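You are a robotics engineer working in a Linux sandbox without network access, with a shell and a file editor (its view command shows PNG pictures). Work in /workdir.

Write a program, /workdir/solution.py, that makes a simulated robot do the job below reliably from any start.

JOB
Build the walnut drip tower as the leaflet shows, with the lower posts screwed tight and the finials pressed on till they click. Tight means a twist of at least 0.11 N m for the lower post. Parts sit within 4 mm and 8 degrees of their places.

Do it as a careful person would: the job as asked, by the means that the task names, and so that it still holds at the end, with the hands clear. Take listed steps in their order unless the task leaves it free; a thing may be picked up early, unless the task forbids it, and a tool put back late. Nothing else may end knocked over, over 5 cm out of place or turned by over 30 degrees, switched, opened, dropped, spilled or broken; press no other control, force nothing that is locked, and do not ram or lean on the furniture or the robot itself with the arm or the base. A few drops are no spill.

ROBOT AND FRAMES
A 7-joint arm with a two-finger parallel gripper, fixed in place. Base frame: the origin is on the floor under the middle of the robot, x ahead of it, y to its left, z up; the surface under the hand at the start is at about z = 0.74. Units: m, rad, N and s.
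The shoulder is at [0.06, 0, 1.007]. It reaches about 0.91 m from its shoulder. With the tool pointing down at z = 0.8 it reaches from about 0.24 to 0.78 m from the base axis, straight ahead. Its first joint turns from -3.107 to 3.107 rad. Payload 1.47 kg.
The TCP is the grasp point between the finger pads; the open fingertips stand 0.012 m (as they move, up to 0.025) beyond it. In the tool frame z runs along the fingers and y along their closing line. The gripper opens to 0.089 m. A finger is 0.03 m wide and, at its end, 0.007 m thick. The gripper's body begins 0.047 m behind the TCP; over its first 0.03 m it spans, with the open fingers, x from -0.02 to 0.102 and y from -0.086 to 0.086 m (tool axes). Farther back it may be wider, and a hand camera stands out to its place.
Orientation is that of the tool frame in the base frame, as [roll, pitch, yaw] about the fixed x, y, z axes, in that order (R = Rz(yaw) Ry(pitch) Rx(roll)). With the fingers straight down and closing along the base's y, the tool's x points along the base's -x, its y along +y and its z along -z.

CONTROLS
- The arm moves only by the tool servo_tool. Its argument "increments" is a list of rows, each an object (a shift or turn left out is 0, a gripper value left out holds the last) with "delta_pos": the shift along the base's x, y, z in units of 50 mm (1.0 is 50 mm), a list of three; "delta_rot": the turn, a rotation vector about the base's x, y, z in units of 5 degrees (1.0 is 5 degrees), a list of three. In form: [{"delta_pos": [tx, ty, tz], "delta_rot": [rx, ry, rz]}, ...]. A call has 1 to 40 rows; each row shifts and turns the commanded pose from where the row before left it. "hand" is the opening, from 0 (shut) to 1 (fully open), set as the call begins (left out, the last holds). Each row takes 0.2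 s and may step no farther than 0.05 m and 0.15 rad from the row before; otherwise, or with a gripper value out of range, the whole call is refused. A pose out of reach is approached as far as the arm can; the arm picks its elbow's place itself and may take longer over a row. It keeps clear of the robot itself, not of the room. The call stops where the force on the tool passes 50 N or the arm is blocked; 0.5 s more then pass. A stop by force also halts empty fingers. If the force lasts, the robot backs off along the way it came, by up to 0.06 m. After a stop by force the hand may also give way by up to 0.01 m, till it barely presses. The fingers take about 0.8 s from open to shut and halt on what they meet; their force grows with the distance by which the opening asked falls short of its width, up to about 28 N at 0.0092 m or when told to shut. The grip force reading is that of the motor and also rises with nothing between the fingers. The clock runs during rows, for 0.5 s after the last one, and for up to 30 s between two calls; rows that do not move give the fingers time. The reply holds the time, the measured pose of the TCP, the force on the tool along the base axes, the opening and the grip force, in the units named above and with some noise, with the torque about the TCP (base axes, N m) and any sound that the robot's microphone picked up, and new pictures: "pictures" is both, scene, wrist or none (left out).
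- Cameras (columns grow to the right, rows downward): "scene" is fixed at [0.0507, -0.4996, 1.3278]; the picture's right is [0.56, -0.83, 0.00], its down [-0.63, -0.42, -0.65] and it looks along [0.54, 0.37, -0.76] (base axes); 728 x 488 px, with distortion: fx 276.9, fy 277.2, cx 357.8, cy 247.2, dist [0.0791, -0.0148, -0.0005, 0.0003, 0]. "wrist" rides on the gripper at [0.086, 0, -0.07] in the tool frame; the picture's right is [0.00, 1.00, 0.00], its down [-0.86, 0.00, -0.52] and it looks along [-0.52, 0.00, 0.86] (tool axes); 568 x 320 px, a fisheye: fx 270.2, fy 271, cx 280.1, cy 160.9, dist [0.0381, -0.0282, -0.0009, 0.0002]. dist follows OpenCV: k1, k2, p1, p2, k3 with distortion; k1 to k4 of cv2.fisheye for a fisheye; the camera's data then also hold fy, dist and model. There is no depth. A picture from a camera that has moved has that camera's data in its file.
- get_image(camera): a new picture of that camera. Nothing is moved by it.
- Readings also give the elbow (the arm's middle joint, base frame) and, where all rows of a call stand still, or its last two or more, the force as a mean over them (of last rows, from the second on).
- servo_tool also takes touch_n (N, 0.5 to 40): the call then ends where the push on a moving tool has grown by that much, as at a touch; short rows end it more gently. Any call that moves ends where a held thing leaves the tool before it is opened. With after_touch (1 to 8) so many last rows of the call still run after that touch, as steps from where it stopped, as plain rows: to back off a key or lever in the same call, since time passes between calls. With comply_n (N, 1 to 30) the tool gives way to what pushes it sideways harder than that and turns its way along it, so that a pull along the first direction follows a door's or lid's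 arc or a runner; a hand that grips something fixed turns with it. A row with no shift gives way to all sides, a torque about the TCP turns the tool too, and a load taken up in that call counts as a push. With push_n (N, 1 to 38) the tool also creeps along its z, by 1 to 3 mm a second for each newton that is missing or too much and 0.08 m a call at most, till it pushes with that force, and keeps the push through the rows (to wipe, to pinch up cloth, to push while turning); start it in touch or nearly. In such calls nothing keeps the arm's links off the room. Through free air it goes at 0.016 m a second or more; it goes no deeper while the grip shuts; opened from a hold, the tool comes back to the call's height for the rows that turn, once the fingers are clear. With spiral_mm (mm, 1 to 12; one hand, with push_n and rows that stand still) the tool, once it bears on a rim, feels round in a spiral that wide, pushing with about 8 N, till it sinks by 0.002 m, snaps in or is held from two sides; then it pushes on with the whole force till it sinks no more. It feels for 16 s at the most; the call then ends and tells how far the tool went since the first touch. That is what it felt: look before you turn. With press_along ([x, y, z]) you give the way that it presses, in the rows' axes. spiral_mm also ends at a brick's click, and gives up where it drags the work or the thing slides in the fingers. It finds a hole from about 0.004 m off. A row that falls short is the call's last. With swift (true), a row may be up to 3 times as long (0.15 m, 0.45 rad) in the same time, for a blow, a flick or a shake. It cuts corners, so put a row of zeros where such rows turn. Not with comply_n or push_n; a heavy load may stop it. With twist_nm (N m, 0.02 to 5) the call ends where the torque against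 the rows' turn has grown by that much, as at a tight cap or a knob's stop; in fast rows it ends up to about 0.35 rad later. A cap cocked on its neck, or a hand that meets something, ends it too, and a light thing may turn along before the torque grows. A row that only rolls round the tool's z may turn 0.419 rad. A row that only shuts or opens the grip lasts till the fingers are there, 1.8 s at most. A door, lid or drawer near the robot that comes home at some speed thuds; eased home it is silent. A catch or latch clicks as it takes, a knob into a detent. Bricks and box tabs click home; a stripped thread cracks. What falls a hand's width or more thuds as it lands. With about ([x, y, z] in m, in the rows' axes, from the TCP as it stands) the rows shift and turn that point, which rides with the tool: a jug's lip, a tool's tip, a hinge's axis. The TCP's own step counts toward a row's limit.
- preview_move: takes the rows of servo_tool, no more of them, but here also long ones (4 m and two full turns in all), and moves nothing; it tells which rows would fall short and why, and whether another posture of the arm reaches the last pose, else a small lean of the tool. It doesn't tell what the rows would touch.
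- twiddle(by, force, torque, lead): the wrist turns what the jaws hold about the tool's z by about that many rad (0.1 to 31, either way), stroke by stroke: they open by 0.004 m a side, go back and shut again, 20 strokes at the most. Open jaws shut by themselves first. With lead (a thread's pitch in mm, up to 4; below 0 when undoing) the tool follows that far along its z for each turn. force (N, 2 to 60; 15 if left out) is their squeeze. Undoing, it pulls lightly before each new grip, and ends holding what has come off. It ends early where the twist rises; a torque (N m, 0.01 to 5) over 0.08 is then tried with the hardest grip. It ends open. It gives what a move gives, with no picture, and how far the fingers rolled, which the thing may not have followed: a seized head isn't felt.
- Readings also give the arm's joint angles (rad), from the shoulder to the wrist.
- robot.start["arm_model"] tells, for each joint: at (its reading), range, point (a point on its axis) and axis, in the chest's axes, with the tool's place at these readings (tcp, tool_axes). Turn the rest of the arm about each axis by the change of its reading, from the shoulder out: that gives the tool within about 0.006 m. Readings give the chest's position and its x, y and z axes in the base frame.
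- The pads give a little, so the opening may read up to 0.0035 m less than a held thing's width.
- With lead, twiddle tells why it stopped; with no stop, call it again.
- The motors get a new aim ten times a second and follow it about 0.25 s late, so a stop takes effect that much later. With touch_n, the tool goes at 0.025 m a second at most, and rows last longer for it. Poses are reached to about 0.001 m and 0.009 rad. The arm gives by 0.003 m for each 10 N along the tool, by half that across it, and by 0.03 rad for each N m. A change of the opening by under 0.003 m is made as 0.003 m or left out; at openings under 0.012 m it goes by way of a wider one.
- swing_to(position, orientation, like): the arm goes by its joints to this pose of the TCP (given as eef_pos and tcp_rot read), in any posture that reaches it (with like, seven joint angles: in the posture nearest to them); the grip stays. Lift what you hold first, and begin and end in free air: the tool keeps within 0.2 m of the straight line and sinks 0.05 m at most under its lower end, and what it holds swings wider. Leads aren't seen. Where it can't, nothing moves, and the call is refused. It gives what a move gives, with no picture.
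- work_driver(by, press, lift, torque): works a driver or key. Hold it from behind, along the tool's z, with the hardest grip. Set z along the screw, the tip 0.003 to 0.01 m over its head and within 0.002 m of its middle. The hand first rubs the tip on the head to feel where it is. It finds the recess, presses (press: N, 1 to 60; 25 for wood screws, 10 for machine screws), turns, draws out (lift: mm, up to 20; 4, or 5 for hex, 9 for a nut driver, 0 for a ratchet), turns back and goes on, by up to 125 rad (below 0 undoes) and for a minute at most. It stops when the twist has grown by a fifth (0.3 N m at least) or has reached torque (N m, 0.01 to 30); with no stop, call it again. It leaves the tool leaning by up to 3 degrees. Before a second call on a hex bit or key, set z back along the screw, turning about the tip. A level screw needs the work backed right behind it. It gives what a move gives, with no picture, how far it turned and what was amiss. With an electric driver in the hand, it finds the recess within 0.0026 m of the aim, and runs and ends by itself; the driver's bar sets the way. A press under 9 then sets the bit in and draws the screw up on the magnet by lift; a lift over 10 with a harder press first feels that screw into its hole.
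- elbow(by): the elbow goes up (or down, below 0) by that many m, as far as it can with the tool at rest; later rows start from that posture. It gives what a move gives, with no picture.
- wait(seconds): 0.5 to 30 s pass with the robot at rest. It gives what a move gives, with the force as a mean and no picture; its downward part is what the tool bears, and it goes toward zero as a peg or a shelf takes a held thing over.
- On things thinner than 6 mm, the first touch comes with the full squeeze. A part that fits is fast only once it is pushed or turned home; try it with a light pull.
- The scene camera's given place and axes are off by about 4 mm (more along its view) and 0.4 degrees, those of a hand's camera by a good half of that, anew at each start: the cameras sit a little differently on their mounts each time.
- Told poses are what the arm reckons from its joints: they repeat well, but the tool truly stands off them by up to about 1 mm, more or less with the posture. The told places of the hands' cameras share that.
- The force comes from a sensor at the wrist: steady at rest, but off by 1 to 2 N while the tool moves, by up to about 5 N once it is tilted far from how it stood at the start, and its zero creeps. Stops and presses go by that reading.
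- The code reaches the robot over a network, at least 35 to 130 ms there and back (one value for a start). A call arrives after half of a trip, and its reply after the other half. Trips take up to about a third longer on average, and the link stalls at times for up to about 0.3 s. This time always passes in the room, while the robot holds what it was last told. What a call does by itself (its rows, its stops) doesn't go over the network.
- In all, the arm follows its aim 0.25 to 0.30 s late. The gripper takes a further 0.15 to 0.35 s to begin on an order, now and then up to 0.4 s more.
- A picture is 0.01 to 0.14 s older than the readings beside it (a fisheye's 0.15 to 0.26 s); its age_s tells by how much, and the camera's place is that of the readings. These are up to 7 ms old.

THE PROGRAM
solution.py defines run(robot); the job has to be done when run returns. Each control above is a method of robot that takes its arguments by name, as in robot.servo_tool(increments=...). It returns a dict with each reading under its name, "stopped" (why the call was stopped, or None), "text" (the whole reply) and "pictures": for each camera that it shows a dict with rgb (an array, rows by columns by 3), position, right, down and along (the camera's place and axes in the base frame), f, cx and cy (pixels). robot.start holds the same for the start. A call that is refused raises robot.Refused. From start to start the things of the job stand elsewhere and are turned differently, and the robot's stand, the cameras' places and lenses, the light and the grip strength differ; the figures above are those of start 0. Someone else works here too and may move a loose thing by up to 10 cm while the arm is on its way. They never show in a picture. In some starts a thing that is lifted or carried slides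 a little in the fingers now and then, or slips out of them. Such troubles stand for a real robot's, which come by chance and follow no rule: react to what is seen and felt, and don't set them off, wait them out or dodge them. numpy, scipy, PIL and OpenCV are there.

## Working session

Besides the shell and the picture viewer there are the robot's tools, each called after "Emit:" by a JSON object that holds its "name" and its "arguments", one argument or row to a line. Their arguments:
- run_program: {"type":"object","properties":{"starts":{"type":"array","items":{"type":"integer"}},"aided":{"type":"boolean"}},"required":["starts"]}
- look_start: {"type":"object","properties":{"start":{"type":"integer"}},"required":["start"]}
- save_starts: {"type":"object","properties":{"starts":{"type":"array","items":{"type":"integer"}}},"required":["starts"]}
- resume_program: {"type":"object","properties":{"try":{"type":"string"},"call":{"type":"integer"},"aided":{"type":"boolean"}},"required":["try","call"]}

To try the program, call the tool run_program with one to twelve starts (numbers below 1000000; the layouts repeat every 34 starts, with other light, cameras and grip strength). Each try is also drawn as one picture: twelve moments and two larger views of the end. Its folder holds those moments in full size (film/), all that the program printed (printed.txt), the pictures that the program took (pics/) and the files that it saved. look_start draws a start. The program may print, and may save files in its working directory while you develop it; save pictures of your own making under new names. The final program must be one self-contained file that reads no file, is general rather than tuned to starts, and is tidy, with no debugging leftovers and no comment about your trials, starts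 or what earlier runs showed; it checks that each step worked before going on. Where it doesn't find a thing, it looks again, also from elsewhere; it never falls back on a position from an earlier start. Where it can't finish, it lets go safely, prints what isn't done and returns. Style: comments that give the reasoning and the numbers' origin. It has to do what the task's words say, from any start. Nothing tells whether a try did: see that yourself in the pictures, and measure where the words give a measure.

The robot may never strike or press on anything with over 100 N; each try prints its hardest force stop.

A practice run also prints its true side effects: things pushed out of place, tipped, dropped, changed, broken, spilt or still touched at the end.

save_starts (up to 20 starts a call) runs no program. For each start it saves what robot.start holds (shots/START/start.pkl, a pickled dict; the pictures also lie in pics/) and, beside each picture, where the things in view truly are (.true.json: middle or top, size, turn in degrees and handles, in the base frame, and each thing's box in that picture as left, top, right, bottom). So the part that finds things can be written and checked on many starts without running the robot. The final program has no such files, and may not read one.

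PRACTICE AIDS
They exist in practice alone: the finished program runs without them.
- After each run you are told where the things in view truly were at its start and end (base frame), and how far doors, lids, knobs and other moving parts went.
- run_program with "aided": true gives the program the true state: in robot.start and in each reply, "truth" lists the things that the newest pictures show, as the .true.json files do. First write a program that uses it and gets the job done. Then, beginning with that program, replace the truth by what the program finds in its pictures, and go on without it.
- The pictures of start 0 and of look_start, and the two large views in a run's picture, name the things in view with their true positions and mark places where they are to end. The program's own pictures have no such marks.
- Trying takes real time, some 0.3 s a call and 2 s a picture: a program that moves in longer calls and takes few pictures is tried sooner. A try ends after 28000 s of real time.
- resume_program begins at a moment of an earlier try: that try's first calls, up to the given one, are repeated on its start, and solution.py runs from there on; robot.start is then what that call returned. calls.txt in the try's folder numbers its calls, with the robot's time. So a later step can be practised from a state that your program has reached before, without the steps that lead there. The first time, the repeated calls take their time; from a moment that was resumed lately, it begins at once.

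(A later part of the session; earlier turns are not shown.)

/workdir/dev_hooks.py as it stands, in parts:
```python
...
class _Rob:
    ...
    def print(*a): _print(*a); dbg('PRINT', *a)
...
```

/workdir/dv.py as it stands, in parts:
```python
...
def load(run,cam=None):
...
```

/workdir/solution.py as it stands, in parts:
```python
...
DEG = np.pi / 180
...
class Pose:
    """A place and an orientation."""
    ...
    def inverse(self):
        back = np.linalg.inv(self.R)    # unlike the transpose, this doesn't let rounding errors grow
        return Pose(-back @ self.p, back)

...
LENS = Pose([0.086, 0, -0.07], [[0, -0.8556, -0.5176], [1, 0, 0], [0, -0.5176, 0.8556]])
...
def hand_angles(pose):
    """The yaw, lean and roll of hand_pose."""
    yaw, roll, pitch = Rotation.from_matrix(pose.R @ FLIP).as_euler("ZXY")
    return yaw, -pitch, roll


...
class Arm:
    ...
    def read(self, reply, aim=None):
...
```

Emit:
{"name": "run_program", "arguments": {
  "starts": [118,119,120,121,122,123,125,128,130,131,133,134]
}}

```text
start 118: the program ran to its end; ended at 1203 s after 505 calls; force stops 0; side effects: none; picture: runs/030_start118/film.png
truly, at the start (base frame, m): walnut tower base middle [0.493, -0.263, 0.754], turned 57.0 degrees; upper post middle [0.616, -0.012, 0.82], turned -90.0 degrees; tower shelf middle [0.594, -0.525, 0.758], turned -90.0 degrees; white seat ring middle [0.434, -0.455, 0.754], turned -90.0 degrees; upper post middle [0.616, -0.067, 0.82], turned -90.0 degrees; tower shelf middle [0.512, -0.525, 0.758], turned -90.0 degrees; white seat ring middle [0.434, -0.53, 0.754], turned -90.0 degrees; drip carafe middle [0.525, 0.108, 0.796], turned -90.0 degrees; carafe cover middle [0.43, 0.123, 0.753],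 turned -90.0 degrees; brew glass middle [0.338, -0.047, 0.793], turned 118.0 degrees; stone filter middle [0.446, 0.023, 0.775], turned -90.0 degrees; shower dish middle [0.312, -0.245, 0.748], turned 118.0 degrees; drip valve middle [0.397, -0.668, 0.77], turned -158.0 degrees; water glass middle [0.516, 0.012, 0.795], turned 174.0 degrees; tower lid middle [0.358, -0.5, 0.76], turned -90.0 degrees; lower post middle [0.615, 0.143, 0.824], turned -90.0 degrees
truly, at the end (base frame, m): walnut tower base middle [0.493, -0.263, 0.754], turned 56.0 degrees; upper post middle [0.533, -0.203, 0.964], turned -116.0 degrees; tower shelf middle [0.492, -0.263, 0.885], turned 56.0 degrees; white seat ring middle [0.493, -0.263, 1.028], turned 145.0 degrees; upper post middle [0.453, -0.323, 0.964], turned -116.0 degrees; tower shelf middle [0.493, -0.263, 1.023], turned 56.0 degrees; white seat ring middle [0.492, -0.262, 0.89], turned 30.0 degrees; drip carafe middle [0.495, -0.263, 0.808], turned -108.0 degrees; brew glass middle [0.493, -0.262, 0.921], turned 91.0 degrees; stone filter middle [0.493, -0.263, 0.931], turned -123.0 degrees; shower dish middle [0.493, -0.263, 0.97], turned 69.0 degrees; drip valve middle [0.493, -0.263, 1.02], turned -131.0 degrees; water glass middle [0.493, -0.263, 1.073], turned -152.0 degrees; tower lid middle [0.493, -0.264, 1.128], turned -64.0 degrees; lower post middle [0.453, -0.323, 0.837], turned -171.0 degrees; lower post middle [0.533, -0.203, 0.837], turned -122.0 degrees
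Step 6: the seat ring sits askew.
Step 9: the shower dish isn't where it was.

start 119: the program ran to its end; ended at 1294 s after 534 calls; force stops 0; side effects: none; picture: runs/030_start119/film.png
truly, at the start (base frame, m): walnut tower base middle [0.485, -0.089, 0.754], turned 4.0 degrees; upper post middle [0.607, 0.087, 0.82], turned -89.0 degrees; tower shelf middle [0.594, -0.425, 0.758], turned -90.0 degrees; white seat ring middle [0.434, -0.355, 0.754], turned -90.0 degrees; upper post middle [0.607, 0.032, 0.82], turned -89.0 degrees; tower shelf middle [0.512, -0.425, 0.758], turned -90.0 degrees; white seat ring middle [0.434, -0.43, 0.754], turned -90.0 degrees; drip carafe middle [0.515, 0.205, 0.796], turned -89.0 degrees; carafe cover middle [0.42, 0.219, 0.753], turned -89.0 degrees; brew glass middle [0.486, 0.052, 0.793], turned -78.0 degrees; stone filter middle [0.352, 0.115, 0.775], turned -167.0 degrees; shower dish middle [0.399, 0.04, 0.754], turned -82.0 degrees; drip valve middle [0.368, -0.545, 0.764], turned -179.0 degrees; water glass middle [0.336, 0.209, 0.794], turned -44.0 degrees; tower lid middle [0.354, -0.444, 0.76], turned 14.0 degrees; lower post middle [0.605, 0.242, 0.824], turned -89.0 degrees
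truly, at the end (base frame, m): walnut tower base middle [0.486, -0.089, 0.754], turned 4.0 degrees; upper post middle [0.414, -0.094, 0.964], turned -116.0 degrees; tower shelf middle [0.486, -0.089, 0.885], turned 4.0 degrees; white seat ring middle [0.486, -0.089, 1.028], turned -61.0 degrees; upper post middle [0.558, -0.084, 0.964], turned -101.0 degrees; tower shelf middle [0.486, -0.089, 1.023], turned 4.0 degrees; white seat ring middle [0.487, -0.088, 0.89], turned -52.0 degrees; drip carafe middle [0.486, -0.088, 0.808], turned -123.0 degrees; carafe cover middle [0.487, -0.088, 0.858], turned -146.0 degrees; brew glass middle [0.486, -0.088, 0.921], turned -97.0 degrees; stone filter middle [0.487, -0.088, 0.931], turned 158.0 degrees; shower dish middle [0.487, -0.088, 0.97], turned -138.0 degrees; drip valve middle [0.487, -0.089, 1.02], turned 165.0 degrees; water glass middle [0.487, -0.089, 1.073], turned -92.0 degrees; tower lid middle [0.488, -0.09, 1.128], turned 18.0 degrees; lower post middle [0.414, -0.094, 0.837], turned -148.0 degrees
Step 3: the carafe isn't where it was.
Step 16: the drip valve sits too askew in the fingers.
Step 16: the drip valve was laid down to be taken anew.

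start 120: the program ran to its end; ended at 1823 s after 759 calls; force stops 0; side effects: none; picture: runs/030_start120/film.png
truly, at the start (base frame, m): walnut tower base middle [0.52, 0.224, 0.754], turned -47.0 degrees; upper post middle [0.439, 0.489, 0.82], turned -45.0 degrees; tower shelf middle [0.791, 0.119, 0.758], turned -45.0 degrees; white seat ring middle [0.629, 0.056, 0.754], turned -45.0 degrees; upper post middle [0.478, 0.45, 0.82], turned -45.0 degrees; tower shelf middle [0.733, 0.062, 0.758], turned -45.0 degrees; white seat ring middle [0.682, 0.003, 0.754], turned -45.0 degrees; drip carafe middle [0.291, 0.51, 0.796], turned -45.0 degrees; carafe cover middle [0.213, 0.453, 0.753], turned -45.0 degrees; brew glass middle [0.404, 0.274, 0.776], turned -143.0 degrees; stone filter middle [0.294, 0.393, 0.775], turned -45.0 degrees; shower dish middle [0.359, 0.195, 0.748], turned -46.0 degrees; drip valve middle [0.7, -0.127, 0.77], turned -23.0 degrees; water glass middle [0.128, 0.359, 0.788], turned 133.0 degrees; tower lid middle [0.607, -0.03, 0.76], turned -45.0 degrees; lower post middle [0.33, 0.598, 0.824], turned -45.0 degrees
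truly, at the end (base frame, m): walnut tower base middle [0.52, 0.224, 0.754], turned -47.0 degrees; upper post middle [0.569, 0.171, 0.964], turned -85.0 degrees; tower shelf middle [0.52, 0.225, 0.885], turned -47.0 degrees; white seat ring middle [0.52, 0.225, 1.028], turned 23.0 degrees; upper post middle [0.471, 0.277, 0.964], turned -55.0 degrees; tower shelf middle [0.52, 0.224, 1.023], turned -48.0 degrees; white seat ring middle [0.521, 0.225, 0.89], turned -10.0 degrees; drip carafe middle [0.521, 0.224, 0.808], turned -95.0 degrees; brew glass middle [0.521, 0.225, 0.921], turned -123.0 degrees; stone filter middle [0.523, 0.225, 0.931], turned -77.0 degrees; shower dish middle [0.795, 0.371, 0.748], turned -19.0 degrees; drip valve middle [0.521, 0.225, 1.02], turned 14.0 degrees; water glass middle [0.521, 0.225, 1.073], turned 82.0 degrees; tower lid middle [0.522, 0.225, 1.128], turned -18.0 degrees; lower post middle [0.569, 0.171, 0.837], turned -28.0 degrees; lower post middle [0.471, 0.277, 0.837], turned -67.0 degrees
Step 1: the brew glass isn't where it was.
Step 1: the brew glass isn't where it was.
Step 14: the finial doesn't click.

start 121: the program ran to its end; ended at 1213 s after 487 calls; force stops 0; side effects: none; picture: runs/030_start121/film.png
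truly, at the start (base frame, m): walnut tower base middle [0.546, -0.285, 0.754], turned -92.0 degrees; upper post middle [0.606, -0.015, 0.82], turned -90.0 degrees; tower shelf middle [0.594, -0.525, 0.758], turned -90.0 degrees; white seat ring middle [0.434, -0.455, 0.754], turned -90.0 degrees; upper post middle [0.606, -0.07, 0.82], turned -90.0 degrees; tower shelf middle [0.512, -0.525, 0.758], turned -90.0 degrees; white seat ring middle [0.347, -0.465, 0.754], turned 102.0 degrees; drip carafe middle [0.516, 0.105, 0.796], turned -90.0 degrees; carafe cover middle [0.421, 0.12, 0.753], turned -90.0 degrees; brew glass middle [0.452, -0.194, 0.768], turned 164.0 degrees; stone filter middle [0.436, 0.02, 0.775], turned -90.0 degrees; shower dish middle [0.379, -0.24, 0.748], turned 34.0 degrees; drip valve middle [0.416, -0.625, 0.77], turned -90.0 degrees; water glass middle [0.354, 0.06, 0.794], turned -90.0 degrees; tower lid middle [0.354, -0.548, 0.76], turned 167.0 degrees; lower post middle [0.606, 0.14, 0.824], turned -90.0 degrees
truly, at the end (base frame, m): walnut tower base middle [0.546, -0.285, 0.754], turned -92.0 degrees; upper post middle [0.548, -0.213, 0.964], turned -114.0 degrees; tower shelf middle [0.546, -0.286, 0.885], turned -91.0 degrees; white seat ring middle [0.546, -0.285, 0.89], turned -67.0 degrees; upper post middle [0.544, -0.357, 0.964], turned -114.0 degrees; tower shelf middle [0.546, -0.286, 1.023], turned -91.0 degrees; white seat ring middle [0.546, -0.285, 1.028], turned 133.0 degrees; drip carafe middle [0.546, -0.286, 0.808], turned -137.0 degrees; carafe cover middle [0.546, -0.286, 0.858], turned 179.0 degrees; brew glass middle [0.545, -0.285, 0.921], turned -49.0 degrees; stone filter middle [0.545, -0.285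, 0.931], turned -121.0 degrees; shower dish middle [0.546, -0.286, 0.97], turned 48.0 degrees; drip valve middle [0.546, -0.285, 1.02], turned -62.0 degrees; water glass middle [0.547, -0.286, 1.073], turned -136.0 degrees; tower lid middle [0.547, -0.286, 1.128], turned -165.0 degrees; lower post middle [0.544, -0.357, 0.837], turned -170.0 degrees

start 122: the program ran to its end; ended at 1844 s after 722 calls; force stops 0; side effects: none; picture: runs/030_start122/film.png
truly, at the start (base frame, m): walnut tower base middle [0.554, -0.222, 0.754], turned 80.0 degrees; upper post middle [0.606, 0.035, 0.82], turned -90.0 degrees; tower shelf middle [0.594, -0.475, 0.758], turned -90.0 degrees; white seat ring middle [0.434, -0.405, 0.754], turned -90.0 degrees; upper post middle [0.606, -0.02, 0.82], turned -90.0 degrees; tower shelf middle [0.512, -0.475, 0.758], turned -90.0 degrees; white seat ring middle [0.434, -0.48, 0.754], turned -90.0 degrees; drip carafe middle [0.516, 0.155, 0.796], turned -90.0 degrees; carafe cover middle [0.421, 0.17, 0.753], turned -90.0 degrees; brew glass middle [0.563, -0.091, 0.775], turned -176.0 degrees; stone filter middle [0.436, 0.07, 0.775], turned -90.0 degrees; shower dish middle [0.401, -0.108, 0.748], turned -27.0 degrees; drip valve middle [0.454, -0.633, 0.763], turned 4.0 degrees; water glass middle [0.338, 0.072, 0.794], turned 12.0 degrees; tower lid middle [0.349, -0.49, 0.76], turned 117.0 degrees; lower post middle [0.606, 0.19, 0.824], turned -90.0 degrees
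truly, at the end (base frame, m): walnut tower base middle [0.554, -0.222, 0.754], turned 79.0 degrees; upper post middle [0.541, -0.292, 0.964], turned -139.0 degrees; tower shelf middle [0.555, -0.221, 0.885], turned -101.0 degrees; white seat ring middle [0.554, -0.222, 1.028], turned -54.0 degrees; upper post middle [0.568, -0.151, 0.964], turned -108.0 degrees; tower shelf middle [0.554, -0.222, 1.023], turned -101.0 degrees; white seat ring middle [0.555, -0.221, 0.89], turned -60.0 degrees; drip carafe middle [0.554, -0.223, 0.808], turned -153.0 degrees; carafe cover middle [0.554, -0.223, 0.858], turned 176.0 degrees; brew glass middle [0.554, -0.221, 0.921], turned -119.0 degrees; stone filter middle [0.555, -0.221, 0.931], turned -124.0 degrees; shower dish middle [0.555, -0.221, 0.97], turned 16.0 degrees; drip valve middle [0.555, -0.222, 1.02], turned -45.0 degrees; water glass middle [0.555, -0.222, 1.073], turned -28.0 degrees; tower lid middle [0.556, -0.223, 1.128], turned 151.0 degrees; lower post middle [0.541, -0.292, 0.837], turned -164.0 degrees
Step 1: the brew glass isn't where it was.
Step 1: the brew glass isn't where it was.
Step 1: the brew glass isn't where it was.
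Step 9: the shower dish isn't where it was.
Step 16: the drip valve was laid down to be taken anew.

start 123: the program ran to its end; ended at 1361 s after 571 calls; force stops 0; side effects: none; picture: runs/030_start123/film.png
truly, at the start (base frame, m): walnut tower base middle [0.472, 0.334, 0.754], turned -132.0 degrees; upper post middle [0.368, 0.559, 0.82], turned -45.0 degrees; tower shelf middle [0.721, 0.19, 0.758], turned -45.0 degrees; white seat ring middle [0.558, 0.127, 0.754], turned -45.0 degrees; upper post middle [0.407, 0.52, 0.82], turned -45.0 degrees; tower shelf middle [0.663, 0.132, 0.758], turned -45.0 degrees; white seat ring middle [0.62, 0.057, 0.754], turned -45.0 degrees; drip carafe middle [0.22, 0.581, 0.796], turned -45.0 degrees; carafe cover middle [0.142, 0.524, 0.753], turned -45.0 degrees; brew glass middle [0.398, 0.384, 0.774], turned -18.0 degrees; stone filter middle [0.223, 0.464, 0.775], turned -45.0 degrees; shower dish middle [0.241, 0.375, 0.754], turned -45.0 degrees; drip valve middle [0.742, -0.063, 0.764], turned -104.0 degrees; water glass middle [0.137, 0.434, 0.794], turned -45.0 degrees; tower lid middle [0.536, 0.041, 0.76], turned -45.0 degrees; lower post middle [0.259, 0.669, 0.824], turned -45.0 degrees
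truly, at the end (base frame, m): walnut tower base middle [0.472, 0.334, 0.754], turned -131.0 degrees; upper post middle [0.424, 0.28, 0.964], turned -74.0 degrees; tower shelf middle [0.472, 0.335, 0.885], turned 49.0 degrees; white seat ring middle [0.472, 0.335, 1.028], turned 165.0 degrees; upper post middle [0.519, 0.389, 0.964], turned -64.0 degrees; tower shelf middle [0.472, 0.335, 1.023], turned 49.0 degrees; white seat ring middle [0.472, 0.335, 0.89], turned -13.0 degrees; drip carafe middle [0.472, 0.335, 0.808], turned -79.0 degrees; carafe cover middle [0.473, 0.336, 0.858], turned -105.0 degrees; brew glass middle [0.473, 0.335, 0.921], turned -127.0 degrees; stone filter middle [0.473, 0.334, 0.931], turned -71.0 degrees; shower dish middle [0.473, 0.335, 0.97], turned -86.0 degrees; drip valve middle [0.472, 0.336, 1.02], turned -56.0 degrees; water glass middle [0.472, 0.336, 1.073], turned -79.0 degrees; tower lid middle [0.473, 0.336, 1.128], turned -11.0 degrees; lower post middle [0.424, 0.28, 0.837], turned -88.0 degrees
Step 15: the seat ring has slipped out of the fingers.
Step 15: the seat ring was laid down to be taken anew.

start 125: the program ran to its end; ended at 1342 s after 569 calls; force stops 0; side effects: none; picture: runs/030_start125/film.png
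truly, at the start (base frame, m): walnut tower base middle [0.527, -0.206, 0.754], turned -71.0 degrees; upper post middle [0.606, 0.035, 0.82], turned -90.0 degrees; tower shelf middle [0.594, -0.475, 0.758], turned -90.0 degrees; white seat ring middle [0.434, -0.405, 0.754], turned -90.0 degrees; upper post middle [0.606, -0.02, 0.82], turned -90.0 degrees; tower shelf middle [0.512, -0.475, 0.758], turned -90.0 degrees; white seat ring middle [0.434, -0.48, 0.754], turned -90.0 degrees; drip carafe middle [0.516, 0.155, 0.796], turned -90.0 degrees; carafe cover middle [0.421, 0.17, 0.753], turned -90.0 degrees; brew glass middle [0.363, -0.109, 0.787], turned -156.0 degrees; stone filter middle [0.473, 0.074, 0.775], turned -11.0 degrees; shower dish middle [0.365, -0.203, 0.748], turned -89.0 degrees; drip valve middle [0.357, -0.583, 0.77], turned -177.0 degrees; water glass middle [0.354, 0.11, 0.794], turned -90.0 degrees; tower lid middle [0.347, -0.478, 0.76], turned -83.0 degrees; lower post middle [0.606, 0.19, 0.824], turned -90.0 degrees
truly, at the end (base frame, m): walnut tower base middle [0.527, -0.206, 0.754], turned -71.0 degrees; upper post middle [0.55, -0.274, 0.964], turned -131.0 degrees; tower shelf middle [0.527, -0.206, 0.885], turned -71.0 degrees; white seat ring middle [0.529, -0.206, 1.028], turned -54.0 degrees; upper post middle [0.504, -0.137, 0.964], turned -108.0 degrees; tower shelf middle [0.528, -0.206, 1.023], turned -71.0 degrees; white seat ring middle [0.526, -0.206, 0.89], turned -54.0 degrees; drip carafe middle [0.527, -0.206, 0.808], turned -131.0 degrees; brew glass middle [0.526, -0.206, 0.921], turned -160.0 degrees; stone filter middle [0.526, -0.206, 0.931], turned -43.0 degrees; shower dish middle [0.526, -0.206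, 0.97], turned -77.0 degrees; drip valve middle [0.529, -0.207, 1.02], turned -143.0 degrees; water glass middle [0.529, -0.207, 1.073], turned -139.0 degrees; tower lid middle [0.53, -0.208, 1.128], turned -47.0 degrees; lower post middle [0.55, -0.274, 0.837], turned -157.0 degrees; lower post middle [0.504, -0.137, 0.837], turned -118.0 degrees
Step 13: the finial has slipped out of the fingers.
Step 14: the finial needs another grasp.
Step 14: the finial was laid down to be taken anew.

start 128: the program ran to its end; ended at 1122 s after 456 calls; force stops 0; side effects: none; picture: runs/030_start128/film.png
truly, at the start (base frame, m): walnut tower base middle [0.555, 0.279, 0.754], turned 92.0 degrees; upper post middle [0.427, 0.481, 0.82], turned -43.0 degrees; tower shelf middle [0.791, 0.119, 0.758], turned -45.0 degrees; white seat ring middle [0.629, 0.056, 0.754], turned -45.0 degrees; upper post middle [0.467, 0.444, 0.82], turned -43.0 degrees; tower shelf middle [0.733, 0.062, 0.758], turned -45.0 degrees; white seat ring middle [0.682, 0.003, 0.754], turned -45.0 degrees; drip carafe middle [0.278, 0.496, 0.796], turned -43.0 degrees; carafe cover middle [0.202, 0.437, 0.753], turned -43.0 degrees; brew glass middle [0.42, 0.369, 0.793], turned -38.0 degrees; stone filter middle [0.286, 0.38, 0.775], turned -43.0 degrees; shower dish middle [0.35, 0.142, 0.748], turned 86.0 degrees; drip valve middle [0.764, -0.109, 0.77], turned -176.0 degrees; water glass middle [0.153, 0.373, 0.794], turned -106.0 degrees; tower lid middle [0.607, -0.03, 0.76], turned -45.0 degrees; lower post middle [0.313, 0.586, 0.824], turned -43.0 degrees
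truly, at the end (base frame, m): walnut tower base middle [0.555, 0.279, 0.754], turned 92.0 degrees; upper post middle [0.558, 0.207, 0.964], turned -85.0 degrees; tower shelf middle [0.555, 0.279, 0.885], turned 92.0 degrees; white seat ring middle [0.555, 0.279, 1.028], turned -4.0 degrees; upper post middle [0.552, 0.351, 0.964], turned -56.0 degrees; tower shelf middle [0.555, 0.279, 1.023], turned 92.0 degrees; white seat ring middle [0.555, 0.279, 0.89], turned -13.0 degrees; drip carafe middle [0.554, 0.279, 0.808], turned -78.0 degrees; carafe cover middle [0.555, 0.28, 0.858], turned -93.0 degrees; brew glass middle [0.555, 0.279, 0.921], turned -44.0 degrees; stone filter middle [0.555, 0.278, 0.931], turned -72.0 degrees; shower dish middle [0.555, 0.279, 0.97], turned 95.0 degrees; drip valve middle [0.555, 0.28, 1.02], turned -136.0 degrees; water glass middle [0.555, 0.28, 1.073], turned -148.0 degrees; tower lid middle [0.556, 0.28, 1.128], turned -12.0 degrees; lower post middle [0.558, 0.207, 0.837], turned -105.0 degrees

start 130: the program ran to its end; ended at 1300 s after 535 calls; force stops 0; side effects: none; picture: runs/030_start130/film.png
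truly, at the start (base frame, m): walnut tower base middle [0.475, 0.304, 0.754], turned 79.0 degrees; upper post middle [0.361, 0.557, 0.82], turned -45.0 degrees; tower shelf middle [0.721, 0.19, 0.758], turned -45.0 degrees; white seat ring middle [0.598, -0.042, 0.754], turned 115.0 degrees; upper post middle [0.401, 0.518, 0.82], turned -45.0 degrees; tower shelf middle [0.663, 0.132, 0.758], turned -45.0 degrees; white seat ring middle [0.611, 0.074, 0.754], turned -45.0 degrees; drip carafe middle [0.213, 0.577, 0.796], turned -45.0 degrees; carafe cover middle [0.135, 0.52, 0.753], turned -45.0 degrees; brew glass middle [0.33, 0.423, 0.793], turned -79.0 degrees; stone filter middle [0.093, 0.458, 0.775], turned 128.0 degrees; shower dish middle [0.292, 0.248, 0.748], turned -69.0 degrees; drip valve middle [0.731, -0.111, 0.764], turned 99.0 degrees; water glass middle [0.182, 0.371, 0.794], turned -52.0 degrees; tower lid middle [0.536, 0.041, 0.76], turned -45.0 degrees; lower post middle [0.251, 0.666, 0.824], turned -45.0 degrees
truly, at the end (base frame, m): walnut tower base middle [0.474, 0.304, 0.754], turned 79.0 degrees; upper post middle [0.461, 0.233, 0.964], turned -78.0 degrees; tower shelf middle [0.475, 0.303, 0.885], turned 79.0 degrees; white seat ring middle [0.475, 0.304, 1.028], turned 158.0 degrees; upper post middle [0.488, 0.375, 0.964], turned -63.0 degrees; tower shelf middle [0.474, 0.304, 1.023], turned 79.0 degrees; white seat ring middle [0.474, 0.303, 0.89], turned -13.0 degrees; drip carafe middle [0.475, 0.305, 0.808], turned -85.0 degrees; brew glass middle [0.474, 0.304, 0.921], turned -112.0 degrees; stone filter middle [0.474, 0.304, 0.931], turned 74.0 degrees; shower dish middle [0.475, 0.305, 0.97], turned -87.0 degrees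; drip valve middle [0.475, 0.305, 1.02], turned -111.0 degrees; water glass middle [0.474, 0.305, 1.073], turned -92.0 degrees; tower lid middle [0.475, 0.305, 1.128], turned -18.0 degrees; lower post middle [0.461, 0.233, 0.837], turned -102.0 degrees; lower post middle [0.488, 0.375, 0.837], turned -64.0 degrees
Step 16: the drip valve isn't where it was.
Step 16: the drip valve was laid down to be taken anew.

start 131: the program ran to its end; ended at 1065 s after 444 calls; force stops 0; side effects: slowdrip shower on the floor; picture: runs/030_start131/film.png
truly, at the start (base frame, m): walnut tower base middle [0.538, -0.145, 0.754], turned 52.0 degrees; upper post middle [0.615, 0.09, 0.82], turned -90.0 degrees; tower shelf middle [0.594, -0.425, 0.758], turned -90.0 degrees; white seat ring middle [0.434, -0.355, 0.754], turned -90.0 degrees; upper post middle [0.615, 0.035, 0.82], turned -90.0 degrees; tower shelf middle [0.512, -0.425, 0.758], turned -90.0 degrees; white seat ring middle [0.357, -0.466, 0.754], turned -107.0 degrees; drip carafe middle [0.526, 0.21, 0.796], turned -90.0 degrees; carafe cover middle [0.431, 0.226, 0.753], turned -90.0 degrees; brew glass middle [0.496, 0.046, 0.793], turned -130.0 degrees; stone filter middle [0.445, 0.126, 0.775], turned -90.0 degrees; shower dish middle [0.373, -0.12, 0.748], turned -121.0 degrees; drip valve middle [0.337, -0.557, 0.77], turned 166.0 degrees; water glass middle [0.364, 0.166, 0.794], turned -90.0 degrees; tower lid middle [0.344, -0.371, 0.76], turned -32.0 degrees; lower post middle [0.616, 0.245, 0.824], turned -90.0 degrees
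truly, at the end (base frame, m): walnut tower base middle [0.538, -0.144, 0.754], turned 52.0 degrees; upper post middle [0.493, -0.2, 0.964], turned -129.0 degrees; tower shelf middle [0.538, -0.143, 0.885], turned 52.0 degrees; white seat ring middle [0.539, -0.144, 1.028], turned -47.0 degrees; upper post middle [0.582, -0.088, 0.964], turned -107.0 degrees; tower shelf middle [0.538, -0.144, 1.023], turned 51.0 degrees; white seat ring middle [0.538, -0.144, 0.89], turned -69.0 degrees; drip carafe middle [0.537, -0.144, 0.808], turned -121.0 degrees; carafe cover middle [0.538, -0.145, 0.858], turned -158.0 degrees; brew glass middle [0.538, -0.145, 0.921], turned -153.0 degrees; stone filter middle [0.537, -0.145, 0.931], turned -118.0 degrees; drip valve middle [0.539, -0.144, 1.02], turned -142.0 degrees; water glass middle [0.539, -0.144, 1.073], turned -136.0 degrees; tower lid middle [0.54, -0.145, 1.128], turned 4.0 degrees; lower post middle [0.493, -0.201, 0.837], turned -152.0 degrees; lower post middle [0.582, -0.087, 0.837], turned -115.0 degrees

start 133: the program ran to its end; ended at 1109 s after 466 calls; force stops 0; side effects: none; picture: runs/030_start133/film.png
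truly, at the start (base frame, m): walnut tower base middle [0.528, -0.188, 0.754], turned -12.0 degrees; upper post middle [0.606, 0.085, 0.82], turned -90.0 degrees; tower shelf middle [0.594, -0.425, 0.758], turned -90.0 degrees; white seat ring middle [0.434, -0.355, 0.754], turned -90.0 degrees; upper post middle [0.606, 0.03, 0.82], turned -90.0 degrees; tower shelf middle [0.512, -0.425, 0.758], turned -90.0 degrees; white seat ring middle [0.434, -0.43, 0.754], turned -90.0 degrees; drip carafe middle [0.516, 0.205, 0.796], turned -90.0 degrees; carafe cover middle [0.421, 0.22, 0.753], turned -90.0 degrees; brew glass middle [0.521, 0.07, 0.793], turned -90.0 degrees; stone filter middle [0.41, 0.086, 0.775], turned -176.0 degrees; shower dish middle [0.402, -0.057, 0.748], turned 99.0 degrees; drip valve middle [0.462, -0.639, 0.764], turned 45.0 degrees; water glass middle [0.354, 0.16, 0.794], turned -90.0 degrees; tower lid middle [0.358, -0.4, 0.76], turned -90.0 degrees; lower post middle [0.606, 0.24, 0.824], turned -90.0 degrees
truly, at the end (base frame, m): walnut tower base middle [0.53, -0.189, 0.754], turned -10.0 degrees; upper post middle [0.601, -0.201, 0.964], turned -123.0 degrees; tower shelf middle [0.53, -0.188, 0.885], turned -10.0 degrees; white seat ring middle [0.531, -0.188, 1.028], turned -59.0 degrees; upper post middle [0.459, -0.176, 0.964], turned -116.0 degrees; tower shelf middle [0.53, -0.188, 1.023], turned -10.0 degrees; white seat ring middle [0.53, -0.188, 0.89], turned -60.0 degrees; drip carafe middle [0.531, -0.189, 0.808], turned -137.0 degrees; carafe cover middle [0.531, -0.189, 0.858], turned -126.0 degrees; brew glass middle [0.531, -0.187, 0.921], turned -107.0 degrees; stone filter middle [0.53, -0.186, 0.931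], turned 144.0 degrees; shower dish middle [0.531, -0.187, 0.97], turned 89.0 degrees; drip valve middle [0.531, -0.188, 1.02], turned 79.0 degrees; water glass middle [0.531, -0.189, 1.073], turned -146.0 degrees; tower lid middle [0.532, -0.189, 1.128], turned -63.0 degrees; lower post middle [0.6, -0.201, 0.837], turned -147.0 degrees
Step 4: the carafe cover isn't where it was.

start 134: the program ran to its end; ended at 1202 s after 502 calls; force stops 0; side effects: none; picture: runs/030_start134/film.png
truly, at the start (base frame, m): walnut tower base middle [0.505, -0.207, 0.754], turned 121.0 degrees; upper post middle [0.61, 0.039, 0.82], turned -88.0 degrees; tower shelf middle [0.594, -0.475, 0.758], turned -90.0 degrees; white seat ring middle [0.434, -0.405, 0.754], turned -90.0 degrees; upper post middle [0.612, -0.016, 0.82], turned -88.0 degrees; tower shelf middle [0.512, -0.475, 0.758], turned -90.0 degrees; white seat ring middle [0.434, -0.48, 0.754], turned -90.0 degrees; drip carafe middle [0.515, 0.155, 0.796], turned -88.0 degrees; carafe cover middle [0.419, 0.165, 0.753], turned -88.0 degrees; brew glass middle [0.537, -0.019, 0.793], turned 113.0 degrees; stone filter middle [0.428, 0.072, 0.775], turned -1.0 degrees; shower dish middle [0.336, -0.144, 0.748], turned 39.0 degrees; drip valve middle [0.382, -0.623, 0.77], turned -146.0 degrees; water glass middle [0.336, 0.135, 0.794], turned -86.0 degrees; tower lid middle [0.349, -0.47, 0.76], turned -40.0 degrees; lower post middle [0.603, 0.193, 0.824], turned -88.0 degrees
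truly, at the end (base frame, m): walnut tower base middle [0.505, -0.207, 0.754], turned 120.0 degrees; upper post middle [0.468, -0.145, 0.964], turned -109.0 degrees; tower shelf middle [0.505, -0.207, 0.885], turned -60.0 degrees; white seat ring middle [0.505, -0.207, 1.028], turned -65.0 degrees; upper post middle [0.541, -0.269, 0.964], turned -131.0 degrees; tower shelf middle [0.505, -0.206, 1.023], turned -60.0 degrees; white seat ring middle [0.505, -0.207, 0.89], turned -56.0 degrees; drip carafe middle [0.505, -0.207, 0.808], turned -125.0 degrees; carafe cover middle [0.505, -0.207, 0.858], turned -147.0 degrees; brew glass middle [0.505, -0.207, 0.921], turned 111.0 degrees; stone filter middle [0.504, -0.207, 0.931], turned -37.0 degrees; shower dish middle [0.505, -0.207, 0.97], turned 56.0 degrees; drip valve middle [0.505, -0.207, 1.02], turned -108.0 degrees; water glass middle [0.506, -0.207, 1.073], turned -138.0 degrees; tower lid middle [0.506, -0.207, 1.128], turned -9.0 degrees; lower post middle [0.541, -0.269, 0.837], turned -160.0 degrees
Step 5: the shelf has slipped out of the fingers.
Step 7: the brew glass has slipped out of the fingers.
```

```bash
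cd /workdir; ls runs/030_start131 runs/030_start131/film; ls runs/030_start131/pics | wc -l; ls runs/030_start131/pics | grep png | tr '\n' ' '; sed -n 1,5p runs/030_start131/calls.txt | cut -c1-300; grep -n -i "thud\|heard" runs/030_start131/calls.txt | cut -c1-200 | head
```

```text
runs/030_start131:
calls.txt
film
film.png
pics
printed.txt
solution.py

runs/030_start131/film:
00_0s.png
01_20s.png
02_66s.png
03_85s.png
04_145s.png
05_268s.png
06_423s.png
07_502s.png
08_622s.png
09_730s.png
10_917s.png
11_1065s.png
250
000_scene.png 000_wrist.png 005_wrist.png 008_wrist.png 011_wrist.png 015_wrist.png 017_wrist.png 020_wrist.png 023_wrist.png 025_wrist.png 028_wrist.png 030_wrist.png 037_wrist.png 039_wrist.png 042_wrist.png 046_wrist.png 049_wrist.png 051_wrist.png 057_wrist.png 061_wrist.png 074_wrist.png 076_wrist.png 078_wrist.png 081_wrist.png 086_wrist.png 090_wrist.png 102_wrist.png 104_wrist.png 106_wrist.png 108_wrist.png 114_wrist.png 117_wrist.png 125_wrist.png 128_wrist.png 131_wrist.png 133_wrist.png 139_wrist.png 142_wrist.png 150_wrist.png 152_wrist.png 156_wrist.png 158_wrist.png 163_wrist.png 167_wrist.png 176_wrist.png 178_wrist.png 181_wrist.png 183_wrist.png 189_wrist.png 192_wrist.png 200_wrist.png 202_wrist.png 204_wrist.png 207_wrist.png 212_wrist.png 214_wrist.png 222_wrist.png 224_wrist.png 227_wrist.png 229_wrist.png 234_wrist.png 237_wrist.png 244_wrist.png 247_wrist.png 249_wrist.png 251_wrist.png 256_wrist.png 259_wrist.png 266_wrist.png 269_wrist.png 271_wrist.png 273_wrist.png 278_wrist.png 281_wrist.png 289_wrist.png 292_wrist.png 294_wrist.png 296_wrist.png 301_wrist.png 303_wrist.png 311_wrist.png 313_wrist.png 317_wrist.png 319_wrist.png 324_wrist.png 328_wrist.png 335_wrist.png 337_wrist.png 341_wrist.png 343_wrist.png 348_wrist.png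 352_wrist.png 359_wrist.png 361_wrist.png 367_wrist.png 369_wrist.png 374_wrist.png 377_wrist.png 384_wrist.png 386_wrist.png 392_wrist.png 394_wrist.png 399_wrist.png 402_wrist.png 410_wrist.png 412_wrist.png 414_wrist.png 416_wrist.png 421_wrist.png 425_wrist.png 432_wrist.png 434_wrist.png 437_wrist.png 440_wrist.png 445_wrist.png 448_wrist.png 456_wrist.png 458_wrist.png 460_wrist.png 462_wrist.png 467_wrist.png 470_wrist.png 477_wrist.png 479_wrist.png 481_wrist.png 1 1.5 s servo_tool
2 4.9 s swing_to
3 8.3 s servo_tool
4 9.4 s servo_tool
5 12.4 s servo_tool
```

View /workdir/runs/030_start131/film.png

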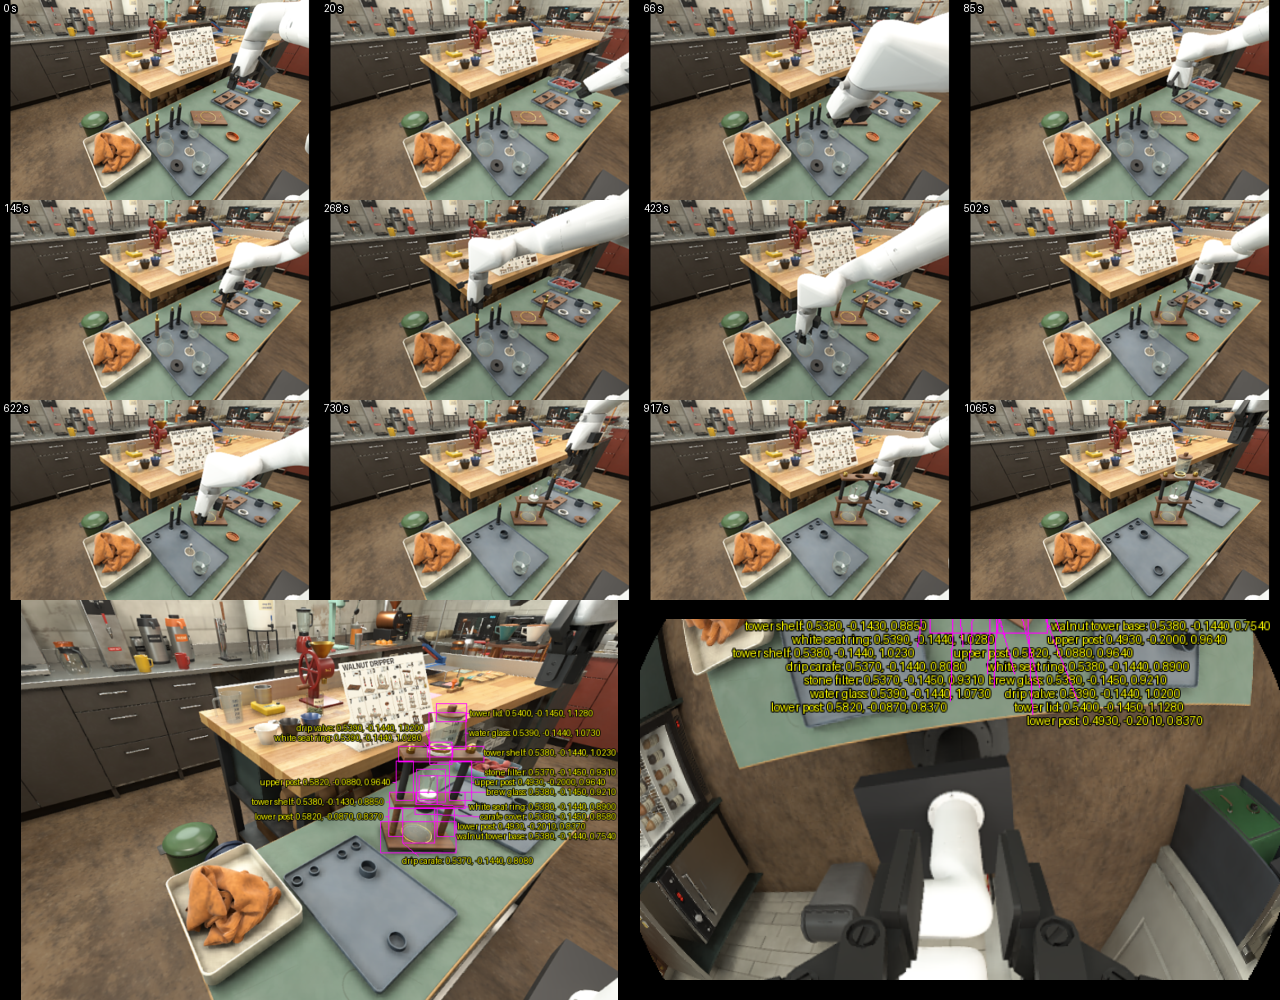

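```bash
cd /workdir; cat > /tmp/mg.py <<'EOF'
import sys,glob,cv2,numpy as np,os
run,a,b=sys.argv[1],int(sys.argv[2]),int(sys.argv[3]); s=float(sys.argv[4]) if len(sys.argv)>4 else .7; cols=int(1900/(568*s))
fs=[f for f in sorted(glob.glob(f'/workdir/runs/{run}/pics/*_wrist.png'),key=lambda f:int(os.path.basename(f).split('_')[0])) if a<=int(os.path.basename(f).split('_')[0])<=b]
ims=[]
for f in fs:
    im=cv2.resize(cv2.imread(f),None,fx=s,fy=s,interpolation=cv2.INTER_AREA); cv2.putText(im,os.path.basename(f).split('_')[0],(3,16),0,.6,(0,255,255),2); ims.append(im)
while len(ims)%cols: ims.append(ims[0]*0)
cv2.imwrite('/workdir/v/a.png',np.vstack([np.hstack(ims[k:k+cols]) for k in range(0,len(ims),cols)]))
EOF
python3 /tmp/mg.py 030_start131 269 352 0.66
```

```text
(no output)
```

View /workdir/v/a.png

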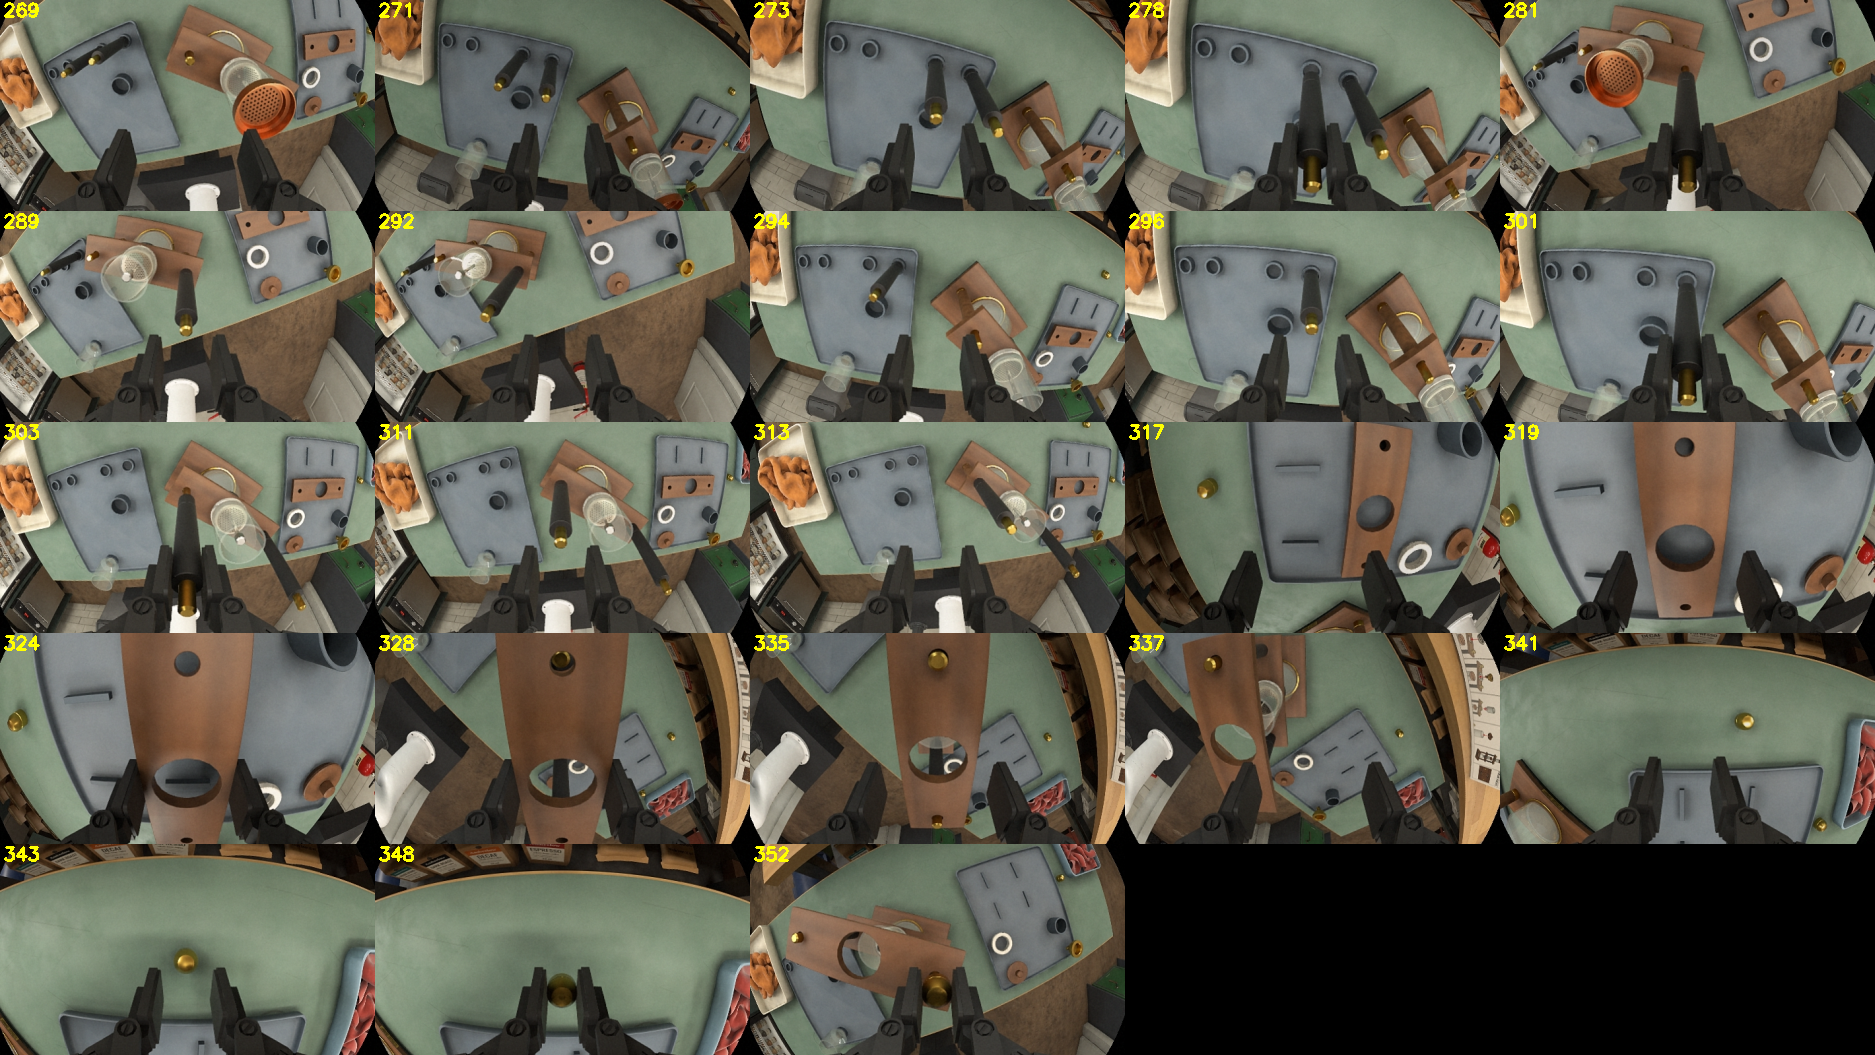

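```bash
cd /workdir; ls runs/030_start120/pics | grep png | sed 's/_wrist.png//' | tr '\n' ' '; python3 /tmp/mg.py 030_start120 400 640 0.42; cat runs/030_start131/pics/281_wrist.json
```

```text
000_scene.png 000 006 008 011 014 016 019 022 025 029 031 036 039 041 045 051 055 059 064 068 072 077 081 083 088 090 094 097 100 113 117 119 124 127 130 132 135 147 152 154 157 159 162 164 166 168 170 172 175 178 182 186 189 194 196 201 204 213 215 217 222 226 238 240 242 244 249 252 265 267 269 271 276 279 287 290 293 295 300 303 310 312 316 318 323 326 335 337 339 359 361 363 365 370 373 381 383 386 388 393 396 403 405 407 409 414 417 420 427 429 431 433 438 440 447 449 451 454 459 462 471 505 549 551 553 555 560 562 569 571 575 577 582 585 592 594 598 603 608 615 617 624 626 631 635 638 645 647 655 657 661 664 667 670 673 675 677 679 681 683 685 687 690 692 696 698 703 705 712 715 720 722 727 730 737 739 743 745 750 753 760 762 767 770 775 778 785 787 789 791 797 800 807 809 811 {"position": [0.5693, -0.2352, 1.1301], "right": [-0.3948, -0.9187, -0.0013], "down": [-0.789, 0.3384, 0.5128], "along": [-0.4707, 0.2035, -0.8585], "f": 270.2, "cx": 280.1, "cy": 160.9, "fy": 271.0, "dist": [0.0381, -0.0282, -0.0009, 0.0002], "model": "fisheye", "age_s": 0.25}
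```

View /workdir/v/a.png

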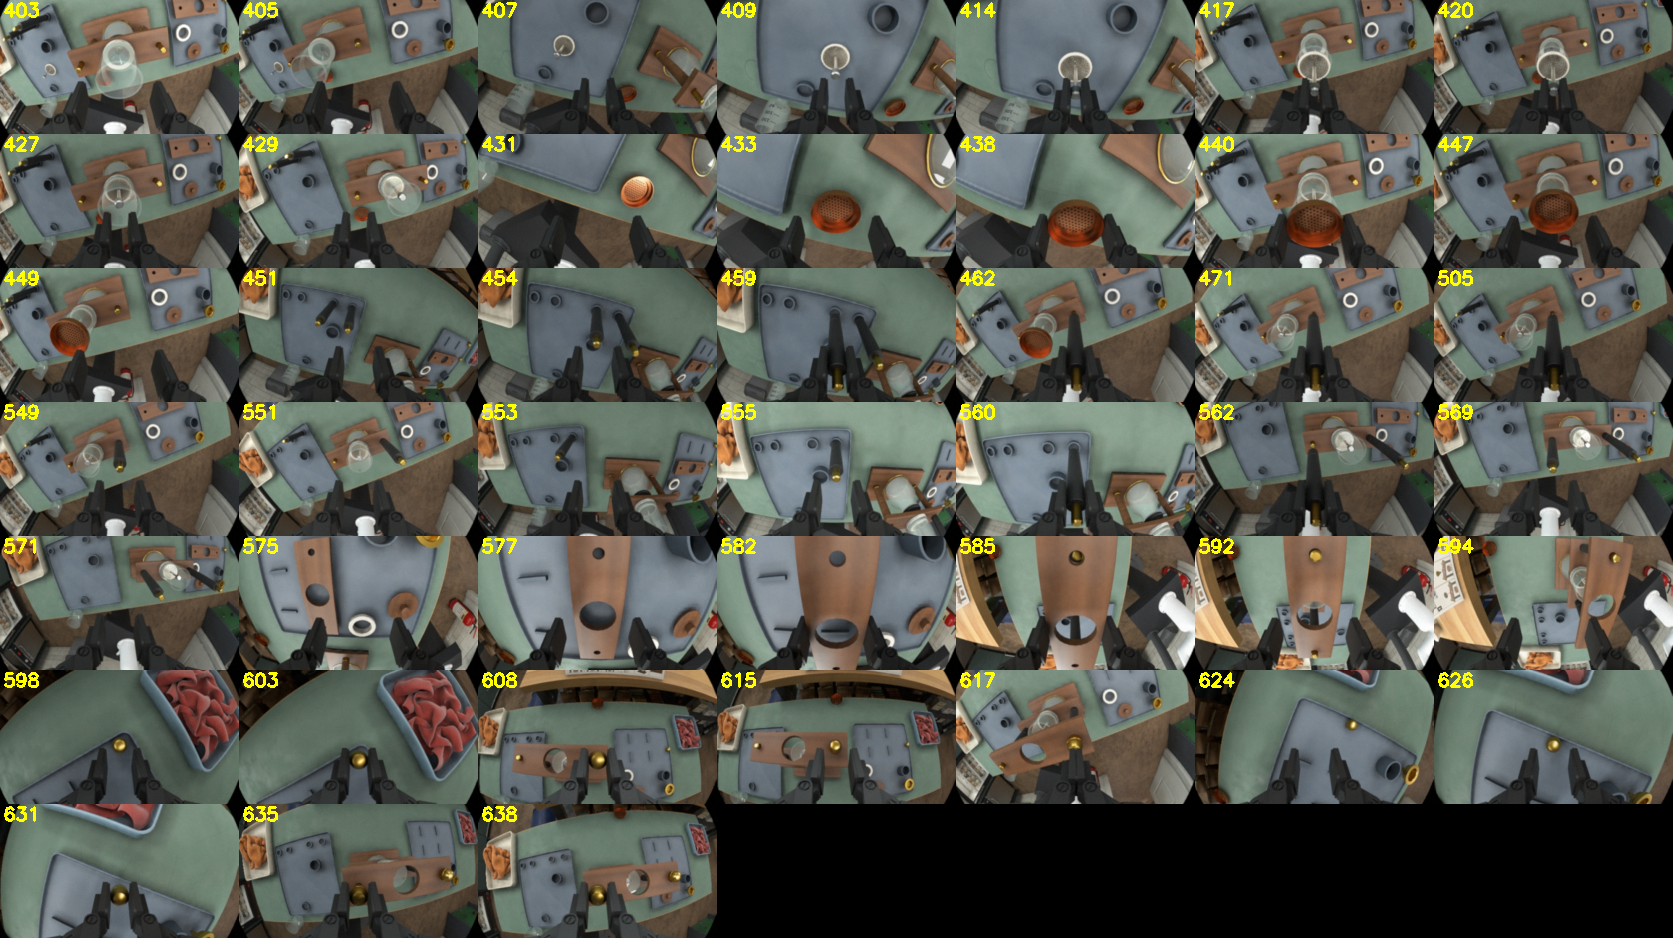

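```bash
cd /workdir; sed -n 225,262p runs/030_start131/calls.txt | tr '\n' ';'; grep -n twiddle runs/030_start131/calls.txt; python3 - <<'EOF'
import json,numpy as np
exec(open('/workdir/solution.py').read())
for run,ns in (('030_start131',(266,269,271,273,278,281,289)),('030_start120',(447,449,451,454,459,462,471))):
    for n in ns:
        j=json.load(open(f'runs/{run}/pics/{n}_wrist.json'))
        told=Pose(j['position'],np.column_stack([j[k] for k in ('right','down','along')])); h=told@LENS.inverse()
        print(run,n,(h.p*1000).round(1),(np.array(hand_angles(h))/DEG).round(1))
EOF
```

```text
225 670.5 s servo_tool;226 672.2 s servo_tool;227 674.1 s servo_tool;228 678.7 s servo_tool;229 680.3 s servo_tool;230 681.4 s servo_tool;231 682.7 s servo_tool;232 683.6 s servo_tool;233 684.4 s servo_tool;234 685.2 s servo_tool;235 686.6 s servo_tool;236 687.9 s servo_tool;237 689.5 s servo_tool;238 691.4 s servo_tool;239 692.4 s servo_tool;240 696.0 s servo_tool;241 697.1 s servo_tool;242 698.7 s servo_tool;243 699.7 s servo_tool;244 701.1 s servo_tool;245 703.7 s servo_tool;246 704.7 s servo_tool;247 706.2 s servo_tool;248 708.0 s servo_tool;249 712.5 s servo_tool;250 714.7 s servo_tool;251 715.7 s servo_tool;252 717.1 s servo_tool;253 717.9 s servo_tool;254 718.7 s servo_tool;255 719.5 s servo_tool;256 722.5 s servo_tool;257 724.1 s wait;258 725.4 s servo_tool;259 727.6 s servo_tool;260 729.6 s servo_tool;261 730.6 s servo_tool;262 735.9 s servo_tool;55:55 210.0 s twiddle
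56:56 252.8 s twiddle
79:79 357.7 s twiddle
80:80 401.6 s twiddle
030_start131 266 [ 537.4 -144.8 1013.3] [-15.9  -0.1   0. ]
030_start131 269 [ 556.7  -77.1 1032.8] [-15.9  -0.1  -0. ]
030_start131 271 [630.1  20.5 997.7] [14.9 -0.2  0.3]
030_start131 273 [611.9  87.6 937.8] [14.9  0.1  0. ]
030_start131 278 [612.5  88.6 912.9] [14.9  0.1  0. ]
030_start131 281 [ 490.7 -201.3 1059.6] [-23.3   0.3   0.1]
030_start131 289 [ 490.3 -201.1 1082.6] [-23.2  -0.2   0.2]
030_start120 447 [ 520.9  223.5 1013.7] [27.4  0.5 -0. ]
030_start120 449 [ 553.4  160.9 1033.3] [27.4  0.5 -0. ]
030_start120 451 [500.  449.9 997.6] [60.1  0.7  0.7]
030_start120 454 [439.3 486.2 938.4] [60.3  1.1  0.4]
030_start120 459 [440.4 487.1 913.2] [59.9 -0.1 -0.2]
030_start120 462 [ 570.7  170.1 1060.6] [20.4  0.4 -0.1]
030_start120 471 [ 568.1  170.7 1080.8] [20.3  4.   0.5]
```

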